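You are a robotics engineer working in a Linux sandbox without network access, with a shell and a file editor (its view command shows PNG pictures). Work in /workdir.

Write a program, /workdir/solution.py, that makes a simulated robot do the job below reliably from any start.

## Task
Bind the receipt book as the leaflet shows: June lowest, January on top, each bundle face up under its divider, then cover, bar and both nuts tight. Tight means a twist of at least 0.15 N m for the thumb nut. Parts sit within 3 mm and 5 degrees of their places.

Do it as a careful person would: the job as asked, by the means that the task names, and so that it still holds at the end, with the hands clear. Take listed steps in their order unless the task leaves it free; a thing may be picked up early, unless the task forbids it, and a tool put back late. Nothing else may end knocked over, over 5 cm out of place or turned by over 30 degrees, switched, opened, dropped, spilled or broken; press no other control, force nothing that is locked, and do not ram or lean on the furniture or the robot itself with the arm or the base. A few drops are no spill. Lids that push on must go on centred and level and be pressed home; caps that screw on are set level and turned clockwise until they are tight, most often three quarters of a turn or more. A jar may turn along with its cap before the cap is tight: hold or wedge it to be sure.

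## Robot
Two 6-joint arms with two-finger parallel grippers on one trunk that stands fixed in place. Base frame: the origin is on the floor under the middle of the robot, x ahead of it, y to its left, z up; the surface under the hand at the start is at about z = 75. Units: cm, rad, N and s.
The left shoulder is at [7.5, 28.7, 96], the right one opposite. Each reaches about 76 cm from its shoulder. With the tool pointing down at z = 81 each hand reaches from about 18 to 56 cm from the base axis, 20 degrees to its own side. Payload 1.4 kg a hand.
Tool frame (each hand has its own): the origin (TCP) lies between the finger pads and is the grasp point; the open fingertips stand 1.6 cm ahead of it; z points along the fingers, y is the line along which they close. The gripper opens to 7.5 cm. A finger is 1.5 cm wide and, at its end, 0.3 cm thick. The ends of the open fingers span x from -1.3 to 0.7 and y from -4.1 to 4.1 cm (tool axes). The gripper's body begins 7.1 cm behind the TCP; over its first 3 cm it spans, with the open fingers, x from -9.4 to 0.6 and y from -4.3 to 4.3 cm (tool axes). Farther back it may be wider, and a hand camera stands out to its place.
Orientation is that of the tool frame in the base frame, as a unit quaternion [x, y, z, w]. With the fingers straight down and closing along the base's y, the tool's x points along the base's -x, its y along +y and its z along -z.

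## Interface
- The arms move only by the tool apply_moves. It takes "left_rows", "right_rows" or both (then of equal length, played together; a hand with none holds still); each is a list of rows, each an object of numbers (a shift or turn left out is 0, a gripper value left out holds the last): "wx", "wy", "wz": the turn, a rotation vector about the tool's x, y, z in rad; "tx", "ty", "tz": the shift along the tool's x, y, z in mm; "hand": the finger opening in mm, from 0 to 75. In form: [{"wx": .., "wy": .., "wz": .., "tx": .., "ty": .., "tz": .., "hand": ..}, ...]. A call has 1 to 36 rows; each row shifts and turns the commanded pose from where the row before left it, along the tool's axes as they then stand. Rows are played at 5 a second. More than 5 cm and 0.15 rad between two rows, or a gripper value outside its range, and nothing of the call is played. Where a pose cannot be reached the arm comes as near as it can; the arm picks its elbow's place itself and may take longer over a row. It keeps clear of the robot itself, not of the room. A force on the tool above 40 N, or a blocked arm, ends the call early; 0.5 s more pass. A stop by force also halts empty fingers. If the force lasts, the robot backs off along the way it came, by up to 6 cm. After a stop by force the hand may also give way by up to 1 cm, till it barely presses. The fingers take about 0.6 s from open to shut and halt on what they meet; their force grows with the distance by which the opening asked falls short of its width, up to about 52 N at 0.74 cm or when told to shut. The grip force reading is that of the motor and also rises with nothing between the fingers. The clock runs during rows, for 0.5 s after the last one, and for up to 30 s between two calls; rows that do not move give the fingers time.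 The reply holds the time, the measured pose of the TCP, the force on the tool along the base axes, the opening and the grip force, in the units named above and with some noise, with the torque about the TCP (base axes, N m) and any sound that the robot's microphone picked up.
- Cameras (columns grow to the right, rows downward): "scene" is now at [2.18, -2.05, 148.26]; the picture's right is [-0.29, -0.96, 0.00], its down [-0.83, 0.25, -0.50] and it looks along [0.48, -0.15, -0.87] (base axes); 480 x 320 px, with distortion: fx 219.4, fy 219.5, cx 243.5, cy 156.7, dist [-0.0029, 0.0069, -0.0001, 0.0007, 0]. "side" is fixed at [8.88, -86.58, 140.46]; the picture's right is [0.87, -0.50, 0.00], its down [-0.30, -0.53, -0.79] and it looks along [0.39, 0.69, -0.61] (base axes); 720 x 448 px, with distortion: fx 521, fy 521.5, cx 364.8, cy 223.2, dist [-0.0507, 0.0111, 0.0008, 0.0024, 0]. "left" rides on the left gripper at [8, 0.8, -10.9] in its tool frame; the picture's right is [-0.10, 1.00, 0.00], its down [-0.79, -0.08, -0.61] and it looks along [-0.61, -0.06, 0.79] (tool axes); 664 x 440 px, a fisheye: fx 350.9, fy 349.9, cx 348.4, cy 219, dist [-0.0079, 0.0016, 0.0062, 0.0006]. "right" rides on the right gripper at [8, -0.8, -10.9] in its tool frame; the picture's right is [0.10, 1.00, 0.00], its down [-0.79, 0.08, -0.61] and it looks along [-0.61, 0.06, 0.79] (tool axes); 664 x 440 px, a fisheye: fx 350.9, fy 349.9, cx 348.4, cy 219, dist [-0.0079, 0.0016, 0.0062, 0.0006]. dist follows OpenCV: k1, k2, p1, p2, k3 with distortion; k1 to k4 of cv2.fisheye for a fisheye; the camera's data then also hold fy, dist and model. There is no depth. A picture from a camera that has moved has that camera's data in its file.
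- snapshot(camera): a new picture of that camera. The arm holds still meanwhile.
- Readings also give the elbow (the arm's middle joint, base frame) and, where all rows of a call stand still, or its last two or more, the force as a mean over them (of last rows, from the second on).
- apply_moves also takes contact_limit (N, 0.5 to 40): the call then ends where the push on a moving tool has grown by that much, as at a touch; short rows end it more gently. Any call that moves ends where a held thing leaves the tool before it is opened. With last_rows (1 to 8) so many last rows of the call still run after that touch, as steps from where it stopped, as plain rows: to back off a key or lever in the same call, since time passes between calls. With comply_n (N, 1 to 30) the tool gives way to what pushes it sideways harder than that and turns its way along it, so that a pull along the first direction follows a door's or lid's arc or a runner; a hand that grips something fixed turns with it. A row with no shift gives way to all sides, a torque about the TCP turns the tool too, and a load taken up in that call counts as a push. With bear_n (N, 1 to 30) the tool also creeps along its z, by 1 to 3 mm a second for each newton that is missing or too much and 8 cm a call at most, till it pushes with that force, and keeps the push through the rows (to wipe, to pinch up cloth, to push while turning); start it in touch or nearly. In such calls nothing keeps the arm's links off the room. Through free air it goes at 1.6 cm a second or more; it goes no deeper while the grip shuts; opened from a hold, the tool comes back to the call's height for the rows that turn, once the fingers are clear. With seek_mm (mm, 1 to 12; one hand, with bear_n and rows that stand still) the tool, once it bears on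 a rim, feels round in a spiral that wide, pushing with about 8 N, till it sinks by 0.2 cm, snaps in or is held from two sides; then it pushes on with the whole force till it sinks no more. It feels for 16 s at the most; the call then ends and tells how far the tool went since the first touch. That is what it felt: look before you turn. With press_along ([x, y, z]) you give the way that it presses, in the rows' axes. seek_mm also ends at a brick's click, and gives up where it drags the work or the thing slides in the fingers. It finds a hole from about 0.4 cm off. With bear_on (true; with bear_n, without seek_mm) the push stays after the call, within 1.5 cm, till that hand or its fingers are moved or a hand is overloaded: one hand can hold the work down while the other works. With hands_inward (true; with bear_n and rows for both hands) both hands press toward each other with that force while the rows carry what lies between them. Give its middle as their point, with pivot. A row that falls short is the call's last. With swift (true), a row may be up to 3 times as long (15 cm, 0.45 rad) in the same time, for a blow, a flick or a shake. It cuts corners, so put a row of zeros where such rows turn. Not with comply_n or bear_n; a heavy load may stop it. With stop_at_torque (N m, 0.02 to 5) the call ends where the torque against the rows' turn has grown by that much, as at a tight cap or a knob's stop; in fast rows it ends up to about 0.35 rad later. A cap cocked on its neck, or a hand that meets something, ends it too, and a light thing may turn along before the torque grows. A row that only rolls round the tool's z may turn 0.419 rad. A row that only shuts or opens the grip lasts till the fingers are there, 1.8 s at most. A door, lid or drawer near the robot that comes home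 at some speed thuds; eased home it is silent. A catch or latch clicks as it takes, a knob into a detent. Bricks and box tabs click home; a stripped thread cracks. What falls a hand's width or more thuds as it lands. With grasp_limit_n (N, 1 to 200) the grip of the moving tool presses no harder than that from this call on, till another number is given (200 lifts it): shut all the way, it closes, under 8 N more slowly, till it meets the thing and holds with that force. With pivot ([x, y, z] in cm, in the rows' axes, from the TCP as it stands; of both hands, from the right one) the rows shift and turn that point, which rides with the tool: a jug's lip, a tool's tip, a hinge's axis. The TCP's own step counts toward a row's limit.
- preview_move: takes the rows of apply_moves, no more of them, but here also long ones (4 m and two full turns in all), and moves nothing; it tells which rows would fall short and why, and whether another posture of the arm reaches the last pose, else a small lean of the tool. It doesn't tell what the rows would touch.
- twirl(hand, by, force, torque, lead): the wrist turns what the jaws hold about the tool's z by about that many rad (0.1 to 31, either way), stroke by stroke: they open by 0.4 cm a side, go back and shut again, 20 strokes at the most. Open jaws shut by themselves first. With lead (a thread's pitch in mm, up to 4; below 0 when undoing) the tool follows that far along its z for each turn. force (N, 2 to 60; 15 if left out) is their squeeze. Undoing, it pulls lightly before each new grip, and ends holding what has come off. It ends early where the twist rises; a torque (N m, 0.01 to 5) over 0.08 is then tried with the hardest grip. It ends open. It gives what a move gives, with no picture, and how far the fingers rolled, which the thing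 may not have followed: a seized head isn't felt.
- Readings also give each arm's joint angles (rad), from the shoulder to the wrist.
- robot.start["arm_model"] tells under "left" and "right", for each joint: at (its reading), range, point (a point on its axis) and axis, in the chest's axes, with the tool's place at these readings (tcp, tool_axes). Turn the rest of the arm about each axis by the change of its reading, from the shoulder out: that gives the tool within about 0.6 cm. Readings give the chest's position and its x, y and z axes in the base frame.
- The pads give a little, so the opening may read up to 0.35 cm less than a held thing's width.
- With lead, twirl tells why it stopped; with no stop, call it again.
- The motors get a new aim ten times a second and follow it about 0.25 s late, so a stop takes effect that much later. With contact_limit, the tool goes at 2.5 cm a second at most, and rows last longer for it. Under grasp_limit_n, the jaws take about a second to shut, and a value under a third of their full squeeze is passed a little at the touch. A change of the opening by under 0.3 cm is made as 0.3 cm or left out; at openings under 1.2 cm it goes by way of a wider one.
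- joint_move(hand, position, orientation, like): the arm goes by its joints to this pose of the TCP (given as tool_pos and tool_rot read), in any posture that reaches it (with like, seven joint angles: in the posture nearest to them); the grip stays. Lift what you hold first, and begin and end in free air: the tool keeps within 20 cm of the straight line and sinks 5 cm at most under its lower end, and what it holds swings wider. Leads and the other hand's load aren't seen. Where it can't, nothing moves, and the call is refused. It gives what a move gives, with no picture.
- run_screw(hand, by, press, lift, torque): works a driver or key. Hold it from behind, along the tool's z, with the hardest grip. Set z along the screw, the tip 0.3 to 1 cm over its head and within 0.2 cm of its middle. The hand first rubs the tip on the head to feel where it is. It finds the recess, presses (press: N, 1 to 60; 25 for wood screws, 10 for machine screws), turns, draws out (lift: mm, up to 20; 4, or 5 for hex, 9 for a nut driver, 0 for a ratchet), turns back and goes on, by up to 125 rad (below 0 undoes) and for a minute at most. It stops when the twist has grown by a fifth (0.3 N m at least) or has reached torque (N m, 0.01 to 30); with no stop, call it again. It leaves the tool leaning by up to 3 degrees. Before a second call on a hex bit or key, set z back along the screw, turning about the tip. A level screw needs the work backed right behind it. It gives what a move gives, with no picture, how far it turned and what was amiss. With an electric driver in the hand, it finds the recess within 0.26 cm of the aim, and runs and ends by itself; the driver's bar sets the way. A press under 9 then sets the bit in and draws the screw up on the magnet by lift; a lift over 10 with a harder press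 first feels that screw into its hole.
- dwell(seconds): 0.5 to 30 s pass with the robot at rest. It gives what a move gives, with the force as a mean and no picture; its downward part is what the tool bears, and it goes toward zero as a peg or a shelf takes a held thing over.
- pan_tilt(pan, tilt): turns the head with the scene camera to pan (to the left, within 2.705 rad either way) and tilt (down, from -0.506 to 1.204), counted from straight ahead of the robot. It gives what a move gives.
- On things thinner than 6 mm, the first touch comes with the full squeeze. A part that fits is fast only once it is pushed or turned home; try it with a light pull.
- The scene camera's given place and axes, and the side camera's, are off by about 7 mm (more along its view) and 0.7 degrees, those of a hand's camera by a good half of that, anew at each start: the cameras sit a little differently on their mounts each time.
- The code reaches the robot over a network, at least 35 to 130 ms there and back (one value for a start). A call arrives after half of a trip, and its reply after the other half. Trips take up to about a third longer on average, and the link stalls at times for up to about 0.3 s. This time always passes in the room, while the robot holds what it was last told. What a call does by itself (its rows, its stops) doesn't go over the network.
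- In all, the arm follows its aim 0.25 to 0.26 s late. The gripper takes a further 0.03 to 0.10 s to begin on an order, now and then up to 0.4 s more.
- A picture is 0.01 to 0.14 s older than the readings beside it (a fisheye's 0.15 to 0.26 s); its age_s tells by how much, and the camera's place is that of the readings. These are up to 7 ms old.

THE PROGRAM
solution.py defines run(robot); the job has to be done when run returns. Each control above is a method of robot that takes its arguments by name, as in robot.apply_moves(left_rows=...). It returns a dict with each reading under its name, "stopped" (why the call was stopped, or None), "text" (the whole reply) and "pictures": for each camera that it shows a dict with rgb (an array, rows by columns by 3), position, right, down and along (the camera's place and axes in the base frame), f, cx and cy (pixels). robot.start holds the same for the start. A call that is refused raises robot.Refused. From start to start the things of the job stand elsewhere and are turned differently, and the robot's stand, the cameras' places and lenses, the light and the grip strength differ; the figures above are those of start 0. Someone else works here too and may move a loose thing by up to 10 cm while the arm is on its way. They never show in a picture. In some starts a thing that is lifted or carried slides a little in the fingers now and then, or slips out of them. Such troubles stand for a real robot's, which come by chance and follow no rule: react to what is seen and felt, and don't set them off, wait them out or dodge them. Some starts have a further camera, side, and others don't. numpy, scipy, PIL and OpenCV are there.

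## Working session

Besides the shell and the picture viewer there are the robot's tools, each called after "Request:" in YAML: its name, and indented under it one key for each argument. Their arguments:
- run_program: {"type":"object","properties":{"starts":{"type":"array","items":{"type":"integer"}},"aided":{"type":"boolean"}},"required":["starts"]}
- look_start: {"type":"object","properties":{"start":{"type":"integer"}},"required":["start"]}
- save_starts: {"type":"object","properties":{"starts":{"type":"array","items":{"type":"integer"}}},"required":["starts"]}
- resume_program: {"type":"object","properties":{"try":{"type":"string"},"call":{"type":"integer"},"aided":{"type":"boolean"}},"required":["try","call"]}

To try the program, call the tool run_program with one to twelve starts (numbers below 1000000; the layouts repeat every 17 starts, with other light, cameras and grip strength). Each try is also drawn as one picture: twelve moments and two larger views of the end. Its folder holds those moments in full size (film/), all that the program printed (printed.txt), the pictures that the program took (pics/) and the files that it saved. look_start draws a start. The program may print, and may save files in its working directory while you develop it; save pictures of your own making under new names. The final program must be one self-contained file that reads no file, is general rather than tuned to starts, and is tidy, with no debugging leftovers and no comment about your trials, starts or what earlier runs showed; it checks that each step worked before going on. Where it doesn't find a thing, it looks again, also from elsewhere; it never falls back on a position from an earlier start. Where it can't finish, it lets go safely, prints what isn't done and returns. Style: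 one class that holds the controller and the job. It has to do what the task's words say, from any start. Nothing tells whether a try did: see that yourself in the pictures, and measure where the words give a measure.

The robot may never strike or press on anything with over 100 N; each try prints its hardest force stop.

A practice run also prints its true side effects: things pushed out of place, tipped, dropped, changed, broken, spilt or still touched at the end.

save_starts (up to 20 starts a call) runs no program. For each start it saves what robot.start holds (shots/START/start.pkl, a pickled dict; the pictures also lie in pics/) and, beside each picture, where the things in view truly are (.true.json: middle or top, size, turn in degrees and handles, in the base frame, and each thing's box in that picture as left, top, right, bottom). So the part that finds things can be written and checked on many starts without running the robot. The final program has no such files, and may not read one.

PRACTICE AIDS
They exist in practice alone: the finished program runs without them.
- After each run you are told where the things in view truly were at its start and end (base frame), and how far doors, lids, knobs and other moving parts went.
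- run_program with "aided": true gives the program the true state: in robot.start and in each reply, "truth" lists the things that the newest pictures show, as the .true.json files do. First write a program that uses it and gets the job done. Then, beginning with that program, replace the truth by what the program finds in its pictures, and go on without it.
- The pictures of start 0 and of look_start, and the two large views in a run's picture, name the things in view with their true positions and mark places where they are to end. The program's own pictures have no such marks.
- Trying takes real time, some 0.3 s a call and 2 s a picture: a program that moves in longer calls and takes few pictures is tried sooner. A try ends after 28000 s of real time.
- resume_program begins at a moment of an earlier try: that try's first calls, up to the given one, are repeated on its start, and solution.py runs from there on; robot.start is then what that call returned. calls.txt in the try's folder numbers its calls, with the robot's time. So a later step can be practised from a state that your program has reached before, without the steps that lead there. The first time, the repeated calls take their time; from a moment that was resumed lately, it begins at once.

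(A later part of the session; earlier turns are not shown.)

Request:
run_program:
  starts: [0,103,2,105,107,58,110,11,13,16,43,46]
  aided: true

```text
start 0: the program ran to its end; ended at 1693 s after 864 calls; force stops 0; side effects: book bundle purple is still touched; picture: runs/024_start0/film.png
truly, at the start (base frame, cm): posted back board middle [50.5, -12.0, 79.7], turned -90.0 degrees; purple receipt bundle middle [39.2, 9.9, 77.1], turned -93.0 degrees; purple divider middle [54.6, -33.3, 76.8], turned -90.0 degrees; blue receipt bundle middle [55.1, 0.7, 77.1], turned -93.0 degrees; blue divider middle [38.2, -24.9, 76.8], turned -90.0 degrees; green receipt bundle middle [39.6, 18.3, 77.1], turned -93.0 degrees; green divider middle [54.6, -41.7, 76.8], turned -90.0 degrees; yellow receipt bundle middle [56.0, 17.4, 77.1], turned -93.0 degrees; yellow divider middle [38.2, -41.7, 76.8], turned -90.0 degrees; orange receipt bundle middle [38.8, 1.5, 77.1], turned -93.0 degrees; orange divider middle [54.6, -24.9, 76.8], turned -90.0 degrees; pink receipt bundle middle [55.5, 9.1, 77.1], turned -93.0 degrees; pink divider middle [38.2, -33.3, 76.8], turned -90.0 degrees; book cover middle [55.2, -50.1, 76.9], turned -90.0 degrees; press bar middle [38.8, -50.1, 76.9], turned -90.0 degrees; thumb nut middle [43.2, 26.5, 76.6], turned -93.0 degrees
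truly, at the end (base frame, cm): posted back board middle [50.5, -12.0, 79.7], turned -90.0 degrees; purple receipt bundle middle [12.6, 14.0, 9.8], turned -49.0 degrees; purple divider middle [50.5, -12.0, 76.8], turned -90.0 degrees; blue receipt bundle middle [51.2, -11.9, 77.3], turned -90.0 degrees; blue divider middle [50.5, -12.0, 77.9], turned -90.0 degrees; green receipt bundle middle [51.1, -11.9, 78.4], turned -90.0 degrees; green divider middle [50.5, -11.9, 79.0], turned -90.0 degrees; yellow receipt bundle middle [51.1, -11.9, 79.5], turned -90.0 degrees; yellow divider middle [50.4, -12.0, 80.1], turned -90.0 degrees; orange receipt bundle middle [51.0, -11.9, 80.6], turned -90.0 degrees; orange divider middle [50.4, -12.0, 81.2], turned -90.0 degrees; pink receipt bundle middle [51.1, -11.9, 76.2], turned -90.0 degrees; pink divider middle [50.4, -12.0, 81.4], turned -90.0 degrees; book cover middle [51.0, -12.0, 81.7], turned -90.0 degrees; press bar middle [38.8, -50.1, 76.9], turned -90.0 degrees; thumb nut middle [43.2, 26.5, 76.6], turned -93.0 degrees
Starting over with the June bundle: injected.
Starting over with the June divider: injected.
Starting over with the January divider: injected.
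Starting over with the cover: injected.

start 103: the program ran to its end; ended at 1618 s after 1066 calls; force stops 0; side effects: none; picture: runs/024_start103/film.png
truly, at the start (base frame, cm): posted back board middle [50.5, -17.0, 79.7], turned -90.0 degrees; purple receipt bundle middle [37.7, 3.6, 77.1], turned -91.0 degrees; purple divider middle [54.6, -38.3, 76.8], turned -90.0 degrees; blue receipt bundle middle [53.9, -5.1, 77.1], turned -91.0 degrees; blue divider middle [38.2, -29.9, 76.8], turned -90.0 degrees; green receipt bundle middle [37.8, 12.0, 77.1], turned -91.0 degrees; green divider middle [54.6, -46.7, 76.8], turned -90.0 degrees; yellow receipt bundle middle [54.2, 11.7, 77.1], turned -91.0 degrees; yellow divider middle [38.2, -46.7, 76.8], turned -90.0 degrees; orange receipt bundle middle [37.5, -4.8, 77.1], turned -91.0 degrees; orange divider middle [54.6, -29.9, 76.8], turned -90.0 degrees; pink receipt bundle middle [54.1, 3.3, 77.1], turned -91.0 degrees; pink divider middle [38.2, -38.3, 76.8], turned -90.0 degrees; book cover middle [55.2, -55.1, 76.9], turned -90.0 degrees; press bar middle [38.8, -55.1, 76.9], turned -90.0 degrees; thumb nut middle [41.2, 20.3, 76.6], turned -91.0 degrees
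truly, at the end (base frame, cm): posted back board middle [50.1, -15.8, 79.7], turned -98.0 degrees; purple receipt bundle middle [50.7, -15.8, 76.2], turned -98.0 degrees; purple divider middle [50.1, -15.7, 76.8], turned -98.0 degrees; blue receipt bundle middle [50.6, -15.8, 77.3], turned -98.0 degrees; blue divider middle [50.1, -15.8, 77.9], turned -97.0 degrees; green receipt bundle middle [50.5, -15.9, 78.4], turned -97.0 degrees; green divider middle [41.2, -8.5, 76.1], turned -92.0 degrees; yellow receipt bundle middle [50.6, -15.8, 79.3], turned -97.0 degrees; yellow divider middle [50.0, -15.7, 79.9], turned -97.0 degrees; orange receipt bundle middle [50.6, -15.8, 80.4], turned -97.0 degrees; orange divider middle [50.1, -15.8, 81.0], turned -97.0 degrees; pink receipt bundle middle [50.7, -15.9, 81.5], turned -97.0 degrees; pink divider middle [50.0, -15.8, 82.1], turned -97.0 degrees; book cover middle [50.7, -15.8, 82.4], turned -97.0 degrees; press bar middle [38.8, -55.1, 76.9], turned -90.0 degrees; thumb nut middle [41.2, 20.4, 76.6], turned -91.0 degrees
Starting over with the May bundle: injected.
Starting over with the April bundle: injected.
Starting over with the April divider: injected.
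Starting over with the April divider: the right hand was stopped: stopped in row 16 (right hand): the held thing left the tool; the commanded pose is now the measured one.
Starting over with the April divider: the fingers missed the April divider.
Starting over with the April divider: the fingers missed the April divider.
Starting over with the April divider: the right hand met something.
Starting over with the April divider: the right hand met something.
Starting over with the April divider: the right hand met something.
Starting over with the April divider: the right hand met something.
Starting over with the April divider: the right hand met something.
Starting over with the March bundle: injected.
Starting over with the cover: injected.

start 2: the program ran to its end; ended at 1760 s after 1092 calls; force stops 0; side effects: none; picture: runs/024_start2/film.png
truly, at the start (base frame, cm): posted back board middle [40.5, -7.0, 79.7], turned -90.0 degrees; purple receipt bundle middle [28.0, 13.9, 77.1], turned -90.0 degrees; purple divider middle [44.6, -28.3, 76.8], turned -90.0 degrees; blue receipt bundle middle [44.4, 5.4, 77.1], turned -90.0 degrees; blue divider middle [28.2, -19.9, 76.8], turned -90.0 degrees; green receipt bundle middle [28.0, 22.3, 77.1], turned -90.0 degrees; green divider middle [44.6, -36.7, 76.8], turned -90.0 degrees; yellow receipt bundle middle [44.4, 22.2, 77.1], turned -90.0 degrees; yellow divider middle [28.2, -36.7, 76.8], turned -90.0 degrees; orange receipt bundle middle [28.0, 5.5, 77.1], turned -90.0 degrees; orange divider middle [44.6, -19.9, 76.8], turned -90.0 degrees; pink receipt bundle middle [44.4, 13.8, 77.1], turned -90.0 degrees; pink divider middle [28.2, -28.3, 76.8], turned -90.0 degrees;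 book cover middle [45.2, -45.1, 76.9], turned -90.0 degrees; press bar middle [28.8, -45.1, 76.9], turned -90.0 degrees; thumb nut middle [31.3, 30.7, 76.6], turned -90.0 degrees
truly, at the end (base frame, cm): posted back board middle [40.3, -6.6, 79.7], turned -92.0 degrees; purple receipt bundle middle [40.7, -6.6, 76.2], turned -93.0 degrees; purple divider middle [40.3, -6.5, 76.8], turned -92.0 degrees; blue receipt bundle middle [40.9, -6.7, 77.3], turned -93.0 degrees; blue divider middle [40.3, -6.6, 77.9], turned -93.0 degrees; green receipt bundle middle [40.9, -6.6, 78.4], turned -92.0 degrees; green divider middle [40.2, -6.6, 79.0], turned -92.0 degrees; yellow receipt bundle middle [40.9, -6.6, 79.5], turned -92.0 degrees; yellow divider middle [40.2, -6.5, 80.1], turned -92.0 degrees; orange receipt bundle middle [40.9, -6.6, 80.6], turned -92.0 degrees; orange divider middle [40.1, -6.6, 81.2], turned -92.0 degrees; pink receipt bundle middle [40.9, -6.6, 81.7], turned -93.0 degrees; pink divider middle [40.1, -6.7, 82.3], turned -92.0 degrees; book cover middle [40.8, -6.6, 82.6], turned -92.0 degrees; press bar middle [40.8, -4.9, 83.0], turned -92.0 degrees; thumb nut middle [31.3, 30.7, 76.6], turned -90.0 degrees
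Starting over with the May divider: injected.
Starting over with the April divider: injected.
Starting over with the March divider: injected.
Starting over with the January divider: injected.
Starting over with the January divider: the January divider slipped out of the fingers.
Starting over with the cover: injected.
Starting over with the cover: the fingers missed the cover.
Starting over with the far nut: injected.

start 105: the program ran to its end; ended at 1216 s after 885 calls; force stops 0; side effects: none; picture: runs/024_start105/film.png
truly, at the start (base frame, cm): posted back board middle [45.5, -7.0, 79.7], turned -90.0 degrees; purple receipt bundle middle [33.8, 14.3, 77.1], turned -90.0 degrees; purple divider middle [49.6, -28.3, 76.8], turned -90.0 degrees; blue receipt bundle middle [50.2, 5.9, 77.1], turned -90.0 degrees; blue divider middle [33.2, -19.9, 76.8], turned -90.0 degrees; green receipt bundle middle [33.8, 22.7, 77.1], turned -90.0 degrees; green divider middle [49.6, -36.7, 76.8], turned -90.0 degrees; yellow receipt bundle middle [50.2, 22.7, 77.1], turned -90.0 degrees; yellow divider middle [33.2, -36.7, 76.8], turned -90.0 degrees; orange receipt bundle middle [33.8, 5.9, 77.1], turned -90.0 degrees; orange divider middle [49.6, -19.9, 76.8], turned -90.0 degrees; pink receipt bundle middle [50.2, 14.3, 77.1], turned -90.0 degrees; pink divider middle [33.2, -28.3, 76.8], turned -90.0 degrees; book cover middle [50.2, -45.1, 76.9], turned -90.0 degrees; press bar middle [33.8, -45.1, 76.9], turned -90.0 degrees; thumb nut middle [37.0, 31.1, 76.6], turned -90.0 degrees
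truly, at the end (base frame, cm): posted back board middle [45.6, -6.9, 79.7], turned -90.0 degrees; purple receipt bundle middle [46.2, -6.9, 76.2], turned -90.0 degrees; purple divider middle [45.4, -7.0, 76.8], turned -90.0 degrees; blue receipt bundle middle [46.2, -6.9, 77.3], turned -90.0 degrees; blue divider middle [45.6, -6.9, 77.9], turned -90.0 degrees; green receipt bundle middle [46.2, -6.8, 78.4], turned -90.0 degrees; green divider middle [45.6, -6.9, 79.0], turned -90.0 degrees; yellow receipt bundle middle [46.1, -6.9, 79.5], turned -90.0 degrees; yellow divider middle [45.5, -7.0, 80.1], turned -90.0 degrees; orange receipt bundle middle [46.1, -6.9, 80.6], turned -90.0 degrees; orange divider middle [45.5, -6.9, 81.2], turned -90.0 degrees; pink receipt bundle middle [46.2, -6.9, 81.7], turned -90.0 degrees; pink divider middle [45.5, -6.9, 82.3], turned -91.0 degrees; book cover middle [46.2, -6.9, 82.6], turned -90.0 degrees; press bar middle [46.1, -5.1, 83.0], turned -90.0 degrees; thumb nut middle [30.8, 3.0, 76.8], turned -48.0 degrees
Starting over with the June bundle: injected.
Starting over with the February bundle: injected.
Starting over with the far nut: injected.
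Starting over with the far nut: the left hand was stopped: stopped in row 11 (left hand): the held thing left the tool; the commanded pose is now the measured one.

start 107: the program ran to its end; ended at 1513 s after 885 calls; force stops 0; side effects: none; picture: runs/024_start107/film.png
truly, at the start (base frame, cm): posted back board middle [45.5, -17.0, 79.7], turned -90.0 degrees; purple receipt bundle middle [33.4, 4.1, 77.1], turned -90.0 degrees; purple divider middle [49.6, -38.3, 76.8], turned -90.0 degrees; blue receipt bundle middle [49.8, -4.4, 77.1], turned -90.0 degrees; blue divider middle [33.2, -29.9, 76.8], turned -90.0 degrees; green receipt bundle middle [33.4, 12.5, 77.1], turned -90.0 degrees; green divider middle [49.6, -46.7, 76.8], turned -90.0 degrees; yellow receipt bundle middle [49.8, 12.4, 77.1], turned -90.0 degrees; yellow divider middle [33.2, -46.7, 76.8], turned -90.0 degrees; orange receipt bundle middle [33.4, -4.3, 77.1], turned -90.0 degrees; orange divider middle [49.6, -29.9, 76.8], turned -90.0 degrees; pink receipt bundle middle [49.8, 4.0, 77.1], turned -90.0 degrees; pink divider middle [33.2, -38.3, 76.8], turned -90.0 degrees; book cover middle [50.2, -55.1, 76.9], turned -90.0 degrees; press bar middle [33.8, -55.1, 76.9], turned -90.0 degrees; thumb nut middle [36.6, 20.8, 76.6], turned -90.0 degrees
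truly, at the end (base frame, cm): posted back board middle [45.5, -17.0, 79.7], turned -90.0 degrees; purple receipt bundle middle [45.9, -17.0, 76.2], turned -90.0 degrees; purple divider middle [45.4, -17.0, 76.8], turned -89.0 degrees; blue receipt bundle middle [45.9, -16.9, 77.3], turned -90.0 degrees; blue divider middle [45.3, -17.1, 77.9], turned -90.0 degrees; green receipt bundle middle [46.0, -16.9, 78.4], turned -90.0 degrees; green divider middle [46.2, -19.2, 79.0], turned -90.0 degrees; yellow receipt bundle middle [49.8, -4.4, 77.1], turned -90.0 degrees; yellow divider middle [33.2, -46.7, 76.8], turned -90.0 degrees; orange receipt bundle middle [33.4, -4.5, 77.1], turned -90.0 degrees; orange divider middle [49.7, -28.9, 76.8], turned -89.0 degrees; pink receipt bundle middle [49.8, 4.0, 77.1], turned -90.0 degrees; pink divider middle [33.2, -38.3, 76.8], turned -90.0 degrees; book cover middle [50.2, -55.1, 76.9], turned -90.0 degrees; press bar middle [33.8, -55.1, 76.9], turned -90.0 degrees; thumb nut middle [36.6, 20.8, 76.6], turned -90.0 degrees
Starting over with the June divider: injected.
Starting over with the May divider: injected.
Starting over with the April bundle: injected.
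Starting over with the April bundle: the right hand was stopped: stopped in row 5 (right hand): the held thing left the tool; the commanded pose is now the measured one.
Starting over with the April bundle: the right hand was stopped: stopped in row 1 (right hand): the held thing left the tool; the commanded pose is now the measured one.
Starting over with the April bundle: the right hand was stopped: stopped in row 7 (right hand): the held thing left the tool; the commanded pose is now the measured one.
Starting over with the April divider: injected.
Starting over with the April divider: the right hand was stopped: stopped in row 8 (right hand): the held thing left the tool; the commanded pose is now the measured one.

start 58: the program ran to its end; ended at 1947 s after 866 calls; force stops 0; side effects: none; picture: runs/024_start58/film.png
truly, at the start (base frame, cm): posted back board middle [35.5, -2.0, 79.7], turned -90.0 degrees; purple receipt bundle middle [23.6, 18.7, 77.1], turned -90.0 degrees; purple divider middle [39.6, -23.3, 76.8], turned -90.0 degrees; blue receipt bundle middle [39.9, 10.2, 77.1], turned -90.0 degrees; blue divider middle [23.2, -14.9, 76.8], turned -90.0 degrees; green receipt bundle middle [23.6, 27.1, 77.1], turned -90.0 degrees; green divider middle [39.6, -31.7, 76.8], turned -90.0 degrees; yellow receipt bundle middle [40.0, 27.0, 77.1], turned -90.0 degrees; yellow divider middle [23.2, -31.7, 76.8], turned -90.0 degrees; orange receipt bundle middle [23.5, 10.3, 77.1], turned -90.0 degrees; orange divider middle [39.6, -14.9, 76.8], turned -90.0 degrees; pink receipt bundle middle [40.0, 18.6, 77.1], turned -90.0 degrees; pink divider middle [23.2, -23.3, 76.8], turned -90.0 degrees; book cover middle [40.2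, -40.1, 76.9], turned -90.0 degrees; press bar middle [23.8, -40.1, 76.9], turned -90.0 degrees; thumb nut middle [26.9, 35.5, 76.6], turned -90.0 degrees
truly, at the end (base frame, cm): posted back board middle [35.3, -2.6, 79.7], turned -93.0 degrees; purple receipt bundle middle [35.9, -2.5, 76.2], turned -92.0 degrees; purple divider middle [35.2, -2.5, 76.8], turned -92.0 degrees; blue receipt bundle middle [32.9, 5.0, 76.0], turned -103.0 degrees; blue divider middle [35.2, -2.5, 77.0], turned -93.0 degrees; green receipt bundle middle [35.9, -2.5, 77.5], turned -93.0 degrees; green divider middle [39.6, -31.7, 76.8], turned -90.0 degrees; yellow receipt bundle middle [39.2, 27.0, 77.1], turned -92.0 degrees; yellow divider middle [23.2, -31.7, 76.8], turned -90.0 degrees; orange receipt bundle middle [20.4, 11.2, 77.1], turned -94.0 degrees; orange divider middle [39.6, -14.9, 76.8], turned -90.0 degrees; pink receipt bundle middle [38.9, 18.6, 77.1], turned -92.0 degrees; pink divider middle [23.2, -23.3, 76.8], turned -90.0 degrees; book cover middle [40.2, -40.1, 76.9], turned -90.0 degrees; press bar middle [23.8, -40.1, 76.9], turned -90.0 degrees; thumb nut middle [45.9, 35.0, 76.6], turned -64.0 degrees
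Starting over with the May bundle: injected.
Starting over with the May bundle: the May bundle could not be taken.
Starting over with the May bundle: the May bundle could not be taken.
Starting over with the May bundle: the May bundle could not be taken.
Starting over with the May bundle: the May bundle could not be taken.
Starting over with the May bundle: the May bundle could not be taken.
Starting over with the May bundle: the May bundle could not be taken.
Starting over with the May bundle: the May bundle could not be taken.
Starting over with the May bundle: the May bundle could not be taken.
Starting over with the April bundle: injected.

start 110: the program ran to its end; ended at 1411 s after 966 calls; force stops 0; side effects: none; picture: runs/024_start110/film.png
truly, at the start (base frame, cm): posted back board middle [40.5, 3.0, 79.7], turned -90.0 degrees; purple receipt bundle middle [28.2, 25.7, 77.1], turned -95.0 degrees; purple divider middle [44.6, -18.3, 76.8], turned -90.0 degrees; blue receipt bundle middle [43.8, 15.9, 77.1], turned -95.0 degrees; blue divider middle [28.2, -9.9, 76.8], turned -90.0 degrees; green receipt bundle middle [28.9, 34.1, 77.1], turned -95.0 degrees; green divider middle [44.6, -26.7, 76.8], turned -90.0 degrees; yellow receipt bundle middle [45.3, 32.6, 77.1], turned -95.0 degrees; yellow divider middle [28.2, -26.7, 76.8], turned -90.0 degrees; orange receipt bundle middle [27.4, 17.3, 77.1], turned -95.0 degrees; orange divider middle [44.6, -9.9, 76.8], turned -90.0 degrees; pink receipt bundle middle [44.5, 24.2, 77.1], turned -95.0 degrees; pink divider middle [28.2, -18.3, 76.8], turned -90.0 degrees; book cover middle [45.2, -35.1, 76.9], turned -90.0 degrees; press bar middle [28.8, -35.1, 76.9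], turned -90.0 degrees; thumb nut middle [32.9, 42.2, 76.6], turned -95.0 degrees
truly, at the end (base frame, cm): posted back board middle [40.5, 3.3, 79.7], turned -92.0 degrees; purple receipt bundle middle [40.9, 3.4, 76.2], turned -92.0 degrees; purple divider middle [40.5, 3.4, 76.8], turned -92.0 degrees; blue receipt bundle middle [41.0, 3.4, 77.3], turned -92.0 degrees; blue divider middle [40.5, 3.4, 77.9], turned -92.0 degrees; green receipt bundle middle [41.0, 3.2, 78.4], turned -92.0 degrees; green divider middle [40.4, 3.4, 79.0], turned -92.0 degrees; yellow receipt bundle middle [41.0, 3.3, 79.5], turned -92.0 degrees; yellow divider middle [40.4, 3.4, 80.1], turned -92.0 degrees; orange receipt bundle middle [41.0, 3.3, 80.6], turned -92.0 degrees; orange divider middle [40.5, 3.4, 81.2], turned -92.0 degrees; pink receipt bundle middle [41.0, 3.3, 81.7], turned -92.0 degrees; pink divider middle [40.4, 3.3, 82.3], turned -92.0 degrees; book cover middle [41.1, 3.3, 82.6], turned -92.0 degrees; press bar middle [41.1, 5.1, 83.0], turned -92.0 degrees; thumb nut middle [32.8, 41.6, 76.6], turned -97.0 degrees
Starting over with the June divider: injected.
Starting over with the May bundle: the left hand was stopped: stopped in row 5 (left hand): the held thing left the tool; the commanded pose is now the measured one.
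Starting over with the May divider: injected.
Starting over with the April divider: injected.
Starting over with the January divider: injected.
Starting over with the bar: the right hand was stopped: stopped in row 5 (right hand): the held thing left the tool; the commanded pose is now the measured one.
Starting over with the far nut: injected.

start 11: the program ran to its end; ended at 1989 s after 1230 calls; force stops 0; side effects: none; picture: runs/024_start11/film.png
truly, at the start (base frame, cm): posted back board middle [40.5, -12.0, 79.7], turned -90.0 degrees; purple receipt bundle middle [28.8, 9.3, 77.1], turned -90.0 degrees; purple divider middle [44.6, -33.3, 76.8], turned -90.0 degrees; blue receipt bundle middle [45.2, 0.9, 77.1], turned -90.0 degrees; blue divider middle [28.2, -24.9, 76.8], turned -90.0 degrees; green receipt bundle middle [28.8, 17.7, 77.1], turned -90.0 degrees; green divider middle [44.6, -41.7, 76.8], turned -90.0 degrees; yellow receipt bundle middle [45.2, 17.7, 77.1], turned -90.0 degrees; yellow divider middle [28.2, -41.7, 76.8], turned -90.0 degrees; orange receipt bundle middle [28.8, 0.9, 77.1], turned -90.0 degrees; orange divider middle [44.6, -24.9, 76.8], turned -90.0 degrees; pink receipt bundle middle [45.2, 9.3, 77.1], turned -90.0 degrees; pink divider middle [28.2, -33.3, 76.8], turned -90.0 degrees; book cover middle [45.2, -50.1, 76.9], turned -90.0 degrees; press bar middle [28.8, -50.1, 76.9], turned -90.0 degrees; thumb nut middle [32.0, 26.1, 76.6], turned -90.0 degrees
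truly, at the end (base frame, cm): posted back board middle [40.5, -12.0, 79.7], turned -90.0 degrees; purple receipt bundle middle [40.9, -12.0, 76.2], turned -90.0 degrees; purple divider middle [40.3, -12.0, 76.8], turned -89.0 degrees; blue receipt bundle middle [41.1, -12.0, 77.3], turned -89.0 degrees; blue divider middle [40.4, -12.0, 77.9], turned -90.0 degrees; green receipt bundle middle [41.1, -12.0, 78.4], turned -90.0 degrees; green divider middle [40.5, -12.0, 79.0], turned -90.0 degrees; yellow receipt bundle middle [41.1, -12.0, 79.5], turned -90.0 degrees; yellow divider middle [40.4, -12.0, 80.1], turned -89.0 degrees; orange receipt bundle middle [41.0, -12.1, 80.6], turned -90.0 degrees; orange divider middle [40.4, -12.0, 81.2], turned -91.0 degrees; pink receipt bundle middle [41.1, -11.9, 81.7], turned -90.0 degrees; pink divider middle [40.4, -11.9, 82.3], turned -90.0 degrees; book cover middle [40.9, -11.9, 82.6], turned -90.0 degrees; press bar middle [40.9, -10.1, 83.0], turned -90.0 degrees; thumb nut middle [45.0, -10.2, 84.3], turned 81.0 degrees
Starting over with the June bundle: the right hand was stopped: stopped in row 5 (right hand): the held thing left the tool; the commanded pose is now the measured one.
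Starting over with the May bundle: injected.
Starting over with the May divider: injected.
Starting over with the April bundle: injected.
Starting over with the April bundle: the fingers missed the April bundle.
Starting over with the March bundle: injected.
Starting over with the February bundle: injected.
Starting over with the February bundle: the fingers missed the February bundle.
Starting over with the January divider: injected.
Starting over with the cover: injected.
Starting over with the cover: the fingers missed the cover.
Starting over with the bar: injected.
Starting over with the far nut: injected.

start 13: the program ran to its end; ended at 1387 s after 883 calls; force stops 0; side effects: none; picture: runs/024_start13/film.png
truly, at the start (base frame, cm): posted back board middle [45.5, -2.0, 79.7], turned -90.0 degrees; purple receipt bundle middle [34.9, 19.3, 77.1], turned -91.0 degrees; purple divider middle [49.6, -23.3, 76.8], turned -90.0 degrees; blue receipt bundle middle [51.2, 10.7, 77.1], turned -91.0 degrees; blue divider middle [33.2, -14.9, 76.8], turned -90.0 degrees; green receipt bundle middle [35.0, 27.7, 77.1], turned -91.0 degrees; green divider middle [49.6, -31.7, 76.8], turned -90.0 degrees; yellow receipt bundle middle [51.4, 27.5, 77.1], turned -91.0 degrees; yellow divider middle [33.2, -31.7, 76.8], turned -90.0 degrees; orange receipt bundle middle [34.8, 10.9, 77.1], turned -91.0 degrees; orange divider middle [49.6, -14.9, 76.8], turned -90.0 degrees; pink receipt bundle middle [51.3, 19.1, 77.1], turned -91.0 degrees; pink divider middle [33.2, -23.3, 76.8], turned -90.0 degrees; book cover middle [50.2, -40.1, 76.9], turned -90.0 degrees; press bar middle [33.8, -40.1, 76.9], turned -90.0 degrees; thumb nut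 middle [57.3, 35.3, 76.6], turned 128.0 degrees
truly, at the end (base frame, cm): posted back board middle [45.5, -2.1, 79.7], turned -89.0 degrees; purple receipt bundle middle [46.0, -2.1, 76.2], turned -89.0 degrees; purple divider middle [45.5, -2.1, 76.8], turned -89.0 degrees; blue receipt bundle middle [46.2, -2.1, 77.3], turned -89.0 degrees; blue divider middle [45.5, -2.0, 77.9], turned -90.0 degrees; green receipt bundle middle [46.2, -2.2, 78.4], turned -89.0 degrees; green divider middle [45.5, -2.2, 79.0], turned -89.0 degrees; yellow receipt bundle middle [46.1, -2.1, 79.5], turned -89.0 degrees; yellow divider middle [45.4, -2.1, 80.1], turned -89.0 degrees; orange receipt bundle middle [46.1, -2.1, 80.6], turned -90.0 degrees; orange divider middle [45.5, -2.1, 81.2], turned -90.0 degrees; pink receipt bundle middle [46.0, -2.2, 81.7], turned -89.0 degrees; pink divider middle [45.5, -2.2, 82.3], turned -90.0 degrees; book cover middle [46.0, -2.2, 82.6], turned -90.0 degrees; press bar middle [33.8, -40.1, 76.9], turned -90.0 degrees; thumb nut middle [57.3, 35.3, 76.6], turned 128.0 degrees
Starting over with the June bundle: the left hand was stopped: stopped in row 8 (left hand): the held thing left the tool; the commanded pose is now the measured one.
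Starting over with the May bundle: the left hand was stopped: stopped in row 8 (left hand): the held thing left the tool; the commanded pose is now the measured one.
Starting over with the February bundle: injected.
Starting over with the January divider: injected.
Starting over with the cover: injected.

start 16: the program ran to its end; ended at 1047 s after 769 calls; force stops 0; side effects: none; picture: runs/024_start16/film.png
truly, at the start (base frame, cm): posted back board middle [45.5, 3.0, 79.7], turned -90.0 degrees; purple receipt bundle middle [33.5, 23.4, 77.1], turned -88.0 degrees; purple divider middle [49.6, -18.3, 76.8], turned -90.0 degrees; blue receipt bundle middle [50.2, 15.6, 77.1], turned -88.0 degrees; blue divider middle [33.2, -9.9, 76.8], turned -90.0 degrees; green receipt bundle middle [33.2, 31.8, 77.1], turned -88.0 degrees; green divider middle [49.6, -26.7, 76.8], turned -90.0 degrees; yellow receipt bundle middle [49.6, 32.4, 77.1], turned -88.0 degrees; yellow divider middle [33.2, -26.7, 76.8], turned -90.0 degrees; orange receipt bundle middle [33.8, 15.0, 77.1], turned -88.0 degrees; orange divider middle [49.6, -9.9, 76.8], turned -90.0 degrees; pink receipt bundle middle [49.9, 24.0, 77.1], turned -88.0 degrees; pink divider middle [33.2, -18.3, 76.8], turned -90.0 degrees; book cover middle [50.2, -35.1, 76.9], turned -90.0 degrees; press bar middle [33.8, -35.1, 76.9], turned -90.0 degrees; thumb nut middle [36.0, 40.3, 76.6], turned -88.0 degrees
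truly, at the end (base frame, cm): posted back board middle [45.5, 3.0, 79.7], turned -89.0 degrees; purple receipt bundle middle [46.1, 3.1, 76.2], turned -89.0 degrees; purple divider middle [45.5, 3.1, 76.8], turned -89.0 degrees; blue receipt bundle middle [46.1, 3.0, 77.3], turned -89.0 degrees; blue divider middle [45.4, 3.0, 77.9], turned -89.0 degrees; green receipt bundle middle [46.1, 3.0, 78.4], turned -89.0 degrees; green divider middle [45.5, 3.1, 79.0], turned -89.0 degrees; yellow receipt bundle middle [46.1, 2.9, 79.5], turned -89.0 degrees; yellow divider middle [45.5, 3.0, 80.1], turned -90.0 degrees; orange receipt bundle middle [46.1, 3.0, 80.6], turned -89.0 degrees; orange divider middle [45.4, 3.1, 81.2], turned -89.0 degrees; pink receipt bundle middle [46.1, 3.0, 81.7], turned -90.0 degrees; pink divider middle [45.5, 3.1, 82.3], turned -90.0 degrees; book cover middle [46.1, 3.0, 82.6], turned -90.0 degrees; press bar middle [40.1, -15.0, 76.0], turned -90.0 degrees; thumb nut middle [36.0, 40.3, 76.6], turned -88.0 degrees
Starting over with the June bundle: injected.
Starting over with the March divider: injected.
Starting over with the January bundle: injected.
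Starting over with the bar: injected.

start 43: the program ran to its end; ended at 1322 s after 816 calls; force stops 0; side effects: none; picture: runs/024_start43/film.png
truly, at the start (base frame, cm): posted back board middle [40.5, -2.0, 79.7], turned -90.0 degrees; purple receipt bundle middle [28.4, 18.5, 77.1], turned -91.0 degrees; purple divider middle [44.6, -23.3, 76.8], turned -90.0 degrees; blue receipt bundle middle [44.7, 9.7, 77.1], turned -91.0 degrees; blue divider middle [28.2, -14.9, 76.8], turned -90.0 degrees; green receipt bundle middle [28.6, 26.8, 77.1], turned -91.0 degrees; green divider middle [44.6, -31.7, 76.8], turned -90.0 degrees; yellow receipt bundle middle [45.0, 26.5, 77.1], turned -91.0 degrees; yellow divider middle [28.2, -31.7, 76.8], turned -90.0 degrees; orange receipt bundle middle [28.3, 10.1, 77.1], turned -91.0 degrees; orange divider middle [44.6, -14.9, 76.8], turned -90.0 degrees; pink receipt bundle middle [44.8, 18.1, 77.1], turned -91.0 degrees; pink divider middle [28.2, -23.3, 76.8], turned -90.0 degrees; book cover middle [45.2, -40.1, 76.9], turned -90.0 degrees; press bar middle [28.8, -40.1, 76.9], turned -90.0 degrees; thumb nut middle [32.0, 35.2, 76.6], turned -91.0 degrees
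truly, at the end (base frame, cm): posted back board middle [40.5, -2.0, 79.7], turned -90.0 degrees; purple receipt bundle middle [41.1, -2.0, 76.2], turned -90.0 degrees; purple divider middle [40.4, -2.0, 76.8], turned -89.0 degrees; blue receipt bundle middle [41.1, -2.0, 77.3], turned -89.0 degrees; blue divider middle [40.5, -2.1, 77.9], turned -90.0 degrees; green receipt bundle middle [41.0, -2.0, 78.4], turned -90.0 degrees; green divider middle [40.5, -2.0, 79.0], turned -90.0 degrees; yellow receipt bundle middle [41.1, -2.0, 79.5], turned -90.0 degrees; yellow divider middle [40.4, -2.0, 80.1], turned -89.0 degrees; orange receipt bundle middle [24.4, 1.4, 75.4], turned -101.0 degrees; orange divider middle [40.5, -2.0, 80.3], turned -90.0 degrees; pink receipt bundle middle [41.1, -2.0, 80.8], turned -90.0 degrees; pink divider middle [40.3, -2.1, 81.4], turned -90.0 degrees; book cover middle [41.1, -2.0, 81.7], turned -89.0 degrees; press bar middle [28.8, -40.1, 76.9], turned -90.0 degrees; thumb nut middle [32.0, 35.2, 76.6], turned -91.0 degrees
Starting over with the June bundle: injected.
Starting over with the February bundle: the left hand was stopped: stopped in row 9 (left hand): the held thing left the tool; the commanded pose is now the measured one.
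Starting over with the February bundle: the fingers missed the February bundle.
Starting over with the February bundle: the fingers missed the February bundle.
Starting over with the February bundle: the fingers missed the February bundle.
Starting over with the February bundle: the fingers missed the February bundle.
Starting over with the February bundle: the fingers missed the February bundle.
Starting over with the February bundle: the fingers missed the February bundle.
Starting over with the February bundle: the fingers missed the February bundle.
Starting over with the February bundle: the fingers missed the February bundle.
Starting over with the cover: injected.

start 46: the program ran to its end; ended at 1955 s after 1088 calls; force stops 0; side effects: none; picture: runs/024_start46/film.png
truly, at the start (base frame, cm): posted back board middle [45.5, -7.0, 79.7], turned -90.0 degrees; purple receipt bundle middle [34.4, 13.9, 77.1], turned -86.0 degrees; purple divider middle [49.6, -28.3, 76.8], turned -90.0 degrees; blue receipt bundle middle [51.4, 6.8, 77.1], turned -86.0 degrees; blue divider middle [33.2, -19.9, 76.8], turned -90.0 degrees; green receipt bundle middle [33.7, 22.3, 77.1], turned -86.0 degrees; green divider middle [49.6, -36.7, 76.8], turned -90.0 degrees; yellow receipt bundle middle [50.1, 23.6, 77.1], turned -86.0 degrees; yellow divider middle [33.2, -36.7, 76.8], turned -90.0 degrees; orange receipt bundle middle [35.0, 5.6, 77.1], turned -86.0 degrees; orange divider middle [49.6, -19.9, 76.8], turned -90.0 degrees; pink receipt bundle middle [50.7, 15.2, 77.1], turned -86.0 degrees; pink divider middle [33.2, -28.3, 76.8], turned -90.0 degrees; book cover middle [50.2, -45.1, 76.9], turned -90.0 degrees; press bar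 middle [33.8, -45.1, 76.9], turned -90.0 degrees; thumb nut middle [56.4, 31.5, 76.6], turned 101.0 degrees
truly, at the end (base frame, cm): posted back board middle [45.4, -6.6, 79.7], turned -93.0 degrees; purple receipt bundle middle [45.9, -6.5, 76.2], turned -93.0 degrees; purple divider middle [45.2, -6.6, 76.8], turned -94.0 degrees; blue receipt bundle middle [45.8, -6.6, 77.3], turned -94.0 degrees; blue divider middle [45.2, -6.5, 77.9], turned -94.0 degrees; green receipt bundle middle [45.8, -6.6, 78.4], turned -94.0 degrees; green divider middle [45.4, -6.6, 79.0], turned -93.0 degrees; yellow receipt bundle middle [46.0, -6.6, 79.5], turned -93.0 degrees; yellow divider middle [45.3, -6.5, 80.1], turned -93.0 degrees; orange receipt bundle middle [46.0, -6.6, 80.6], turned -93.0 degrees; orange divider middle [45.4, -6.6, 81.2], turned -93.0 degrees; pink receipt bundle middle [46.0, -6.6, 81.7], turned -92.0 degrees; pink divider middle [33.2, -28.2, 76.8], turned -90.0 degrees; book cover middle [50.2, -45.1, 76.9], turned -90.0 degrees; press bar middle [33.8, -45.0, 76.9], turned -90.0 degrees; thumb nut middle [56.4, 31.5, 76.6], turned 101.0 degrees
Starting over with the June bundle: the right hand was stopped: stopped in row 1 (right hand): the held thing left the tool; the commanded pose is now the measured one.
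Starting over with the May bundle: injected.
Starting over with the May divider: injected.
Starting over with the April divider: injected.
Starting over with the April divider: the April divider could not be taken.
Starting over with the April divider: the left hand was stopped: stopped in row 4 (left hand): the held thing left the tool; the commanded pose is now the measured one.
Starting over with the April divider: the right hand was stopped: stopped in row 8 (right hand): the held thing left the tool; the commanded pose is now the measured one.
Starting over with the February divider: injected.
Starting over with the January bundle: injected.
```

```bash
cd /workdir; ls; wc -l src/*; cat build.sh
```

```text
__pycache__
bak
base.py
build.sh
kin.py
pics
runs
shots
solution.py
src
start0
tools
v
   606 src/a_core.py
   105 src/b_map.py
   218 src/c_job.py
   629 src/d_job.py
    73 src/dev.py
    35 src/hooks.py
    43 src/m_drop.py
    40 src/m_exp.py
     5 src/m_exp2.py
    26 src/m_flat.py
    25 src/m_id.py
    32 src/m_nut.py
     2 src/m_stack.py
    14 src/m_strip.py
     2 src/m_survey.py
  1855 total
#!/bin/bash
# build.sh final | build.sh main_file   (lines ending in #D are dropped from the final build)
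cd /workdir/src
if [ "$1" = final ]; then cat a_core.py b_map.py c_job.py d_job.py | grep -v '#D$' > ../solution.py; else cat a_core.py b_map.py c_job.py d_job.py dev.py hooks.py $1 > ../solution.py; fi
python -m py_compile ../solution.py && wc -l ../solution.py
```

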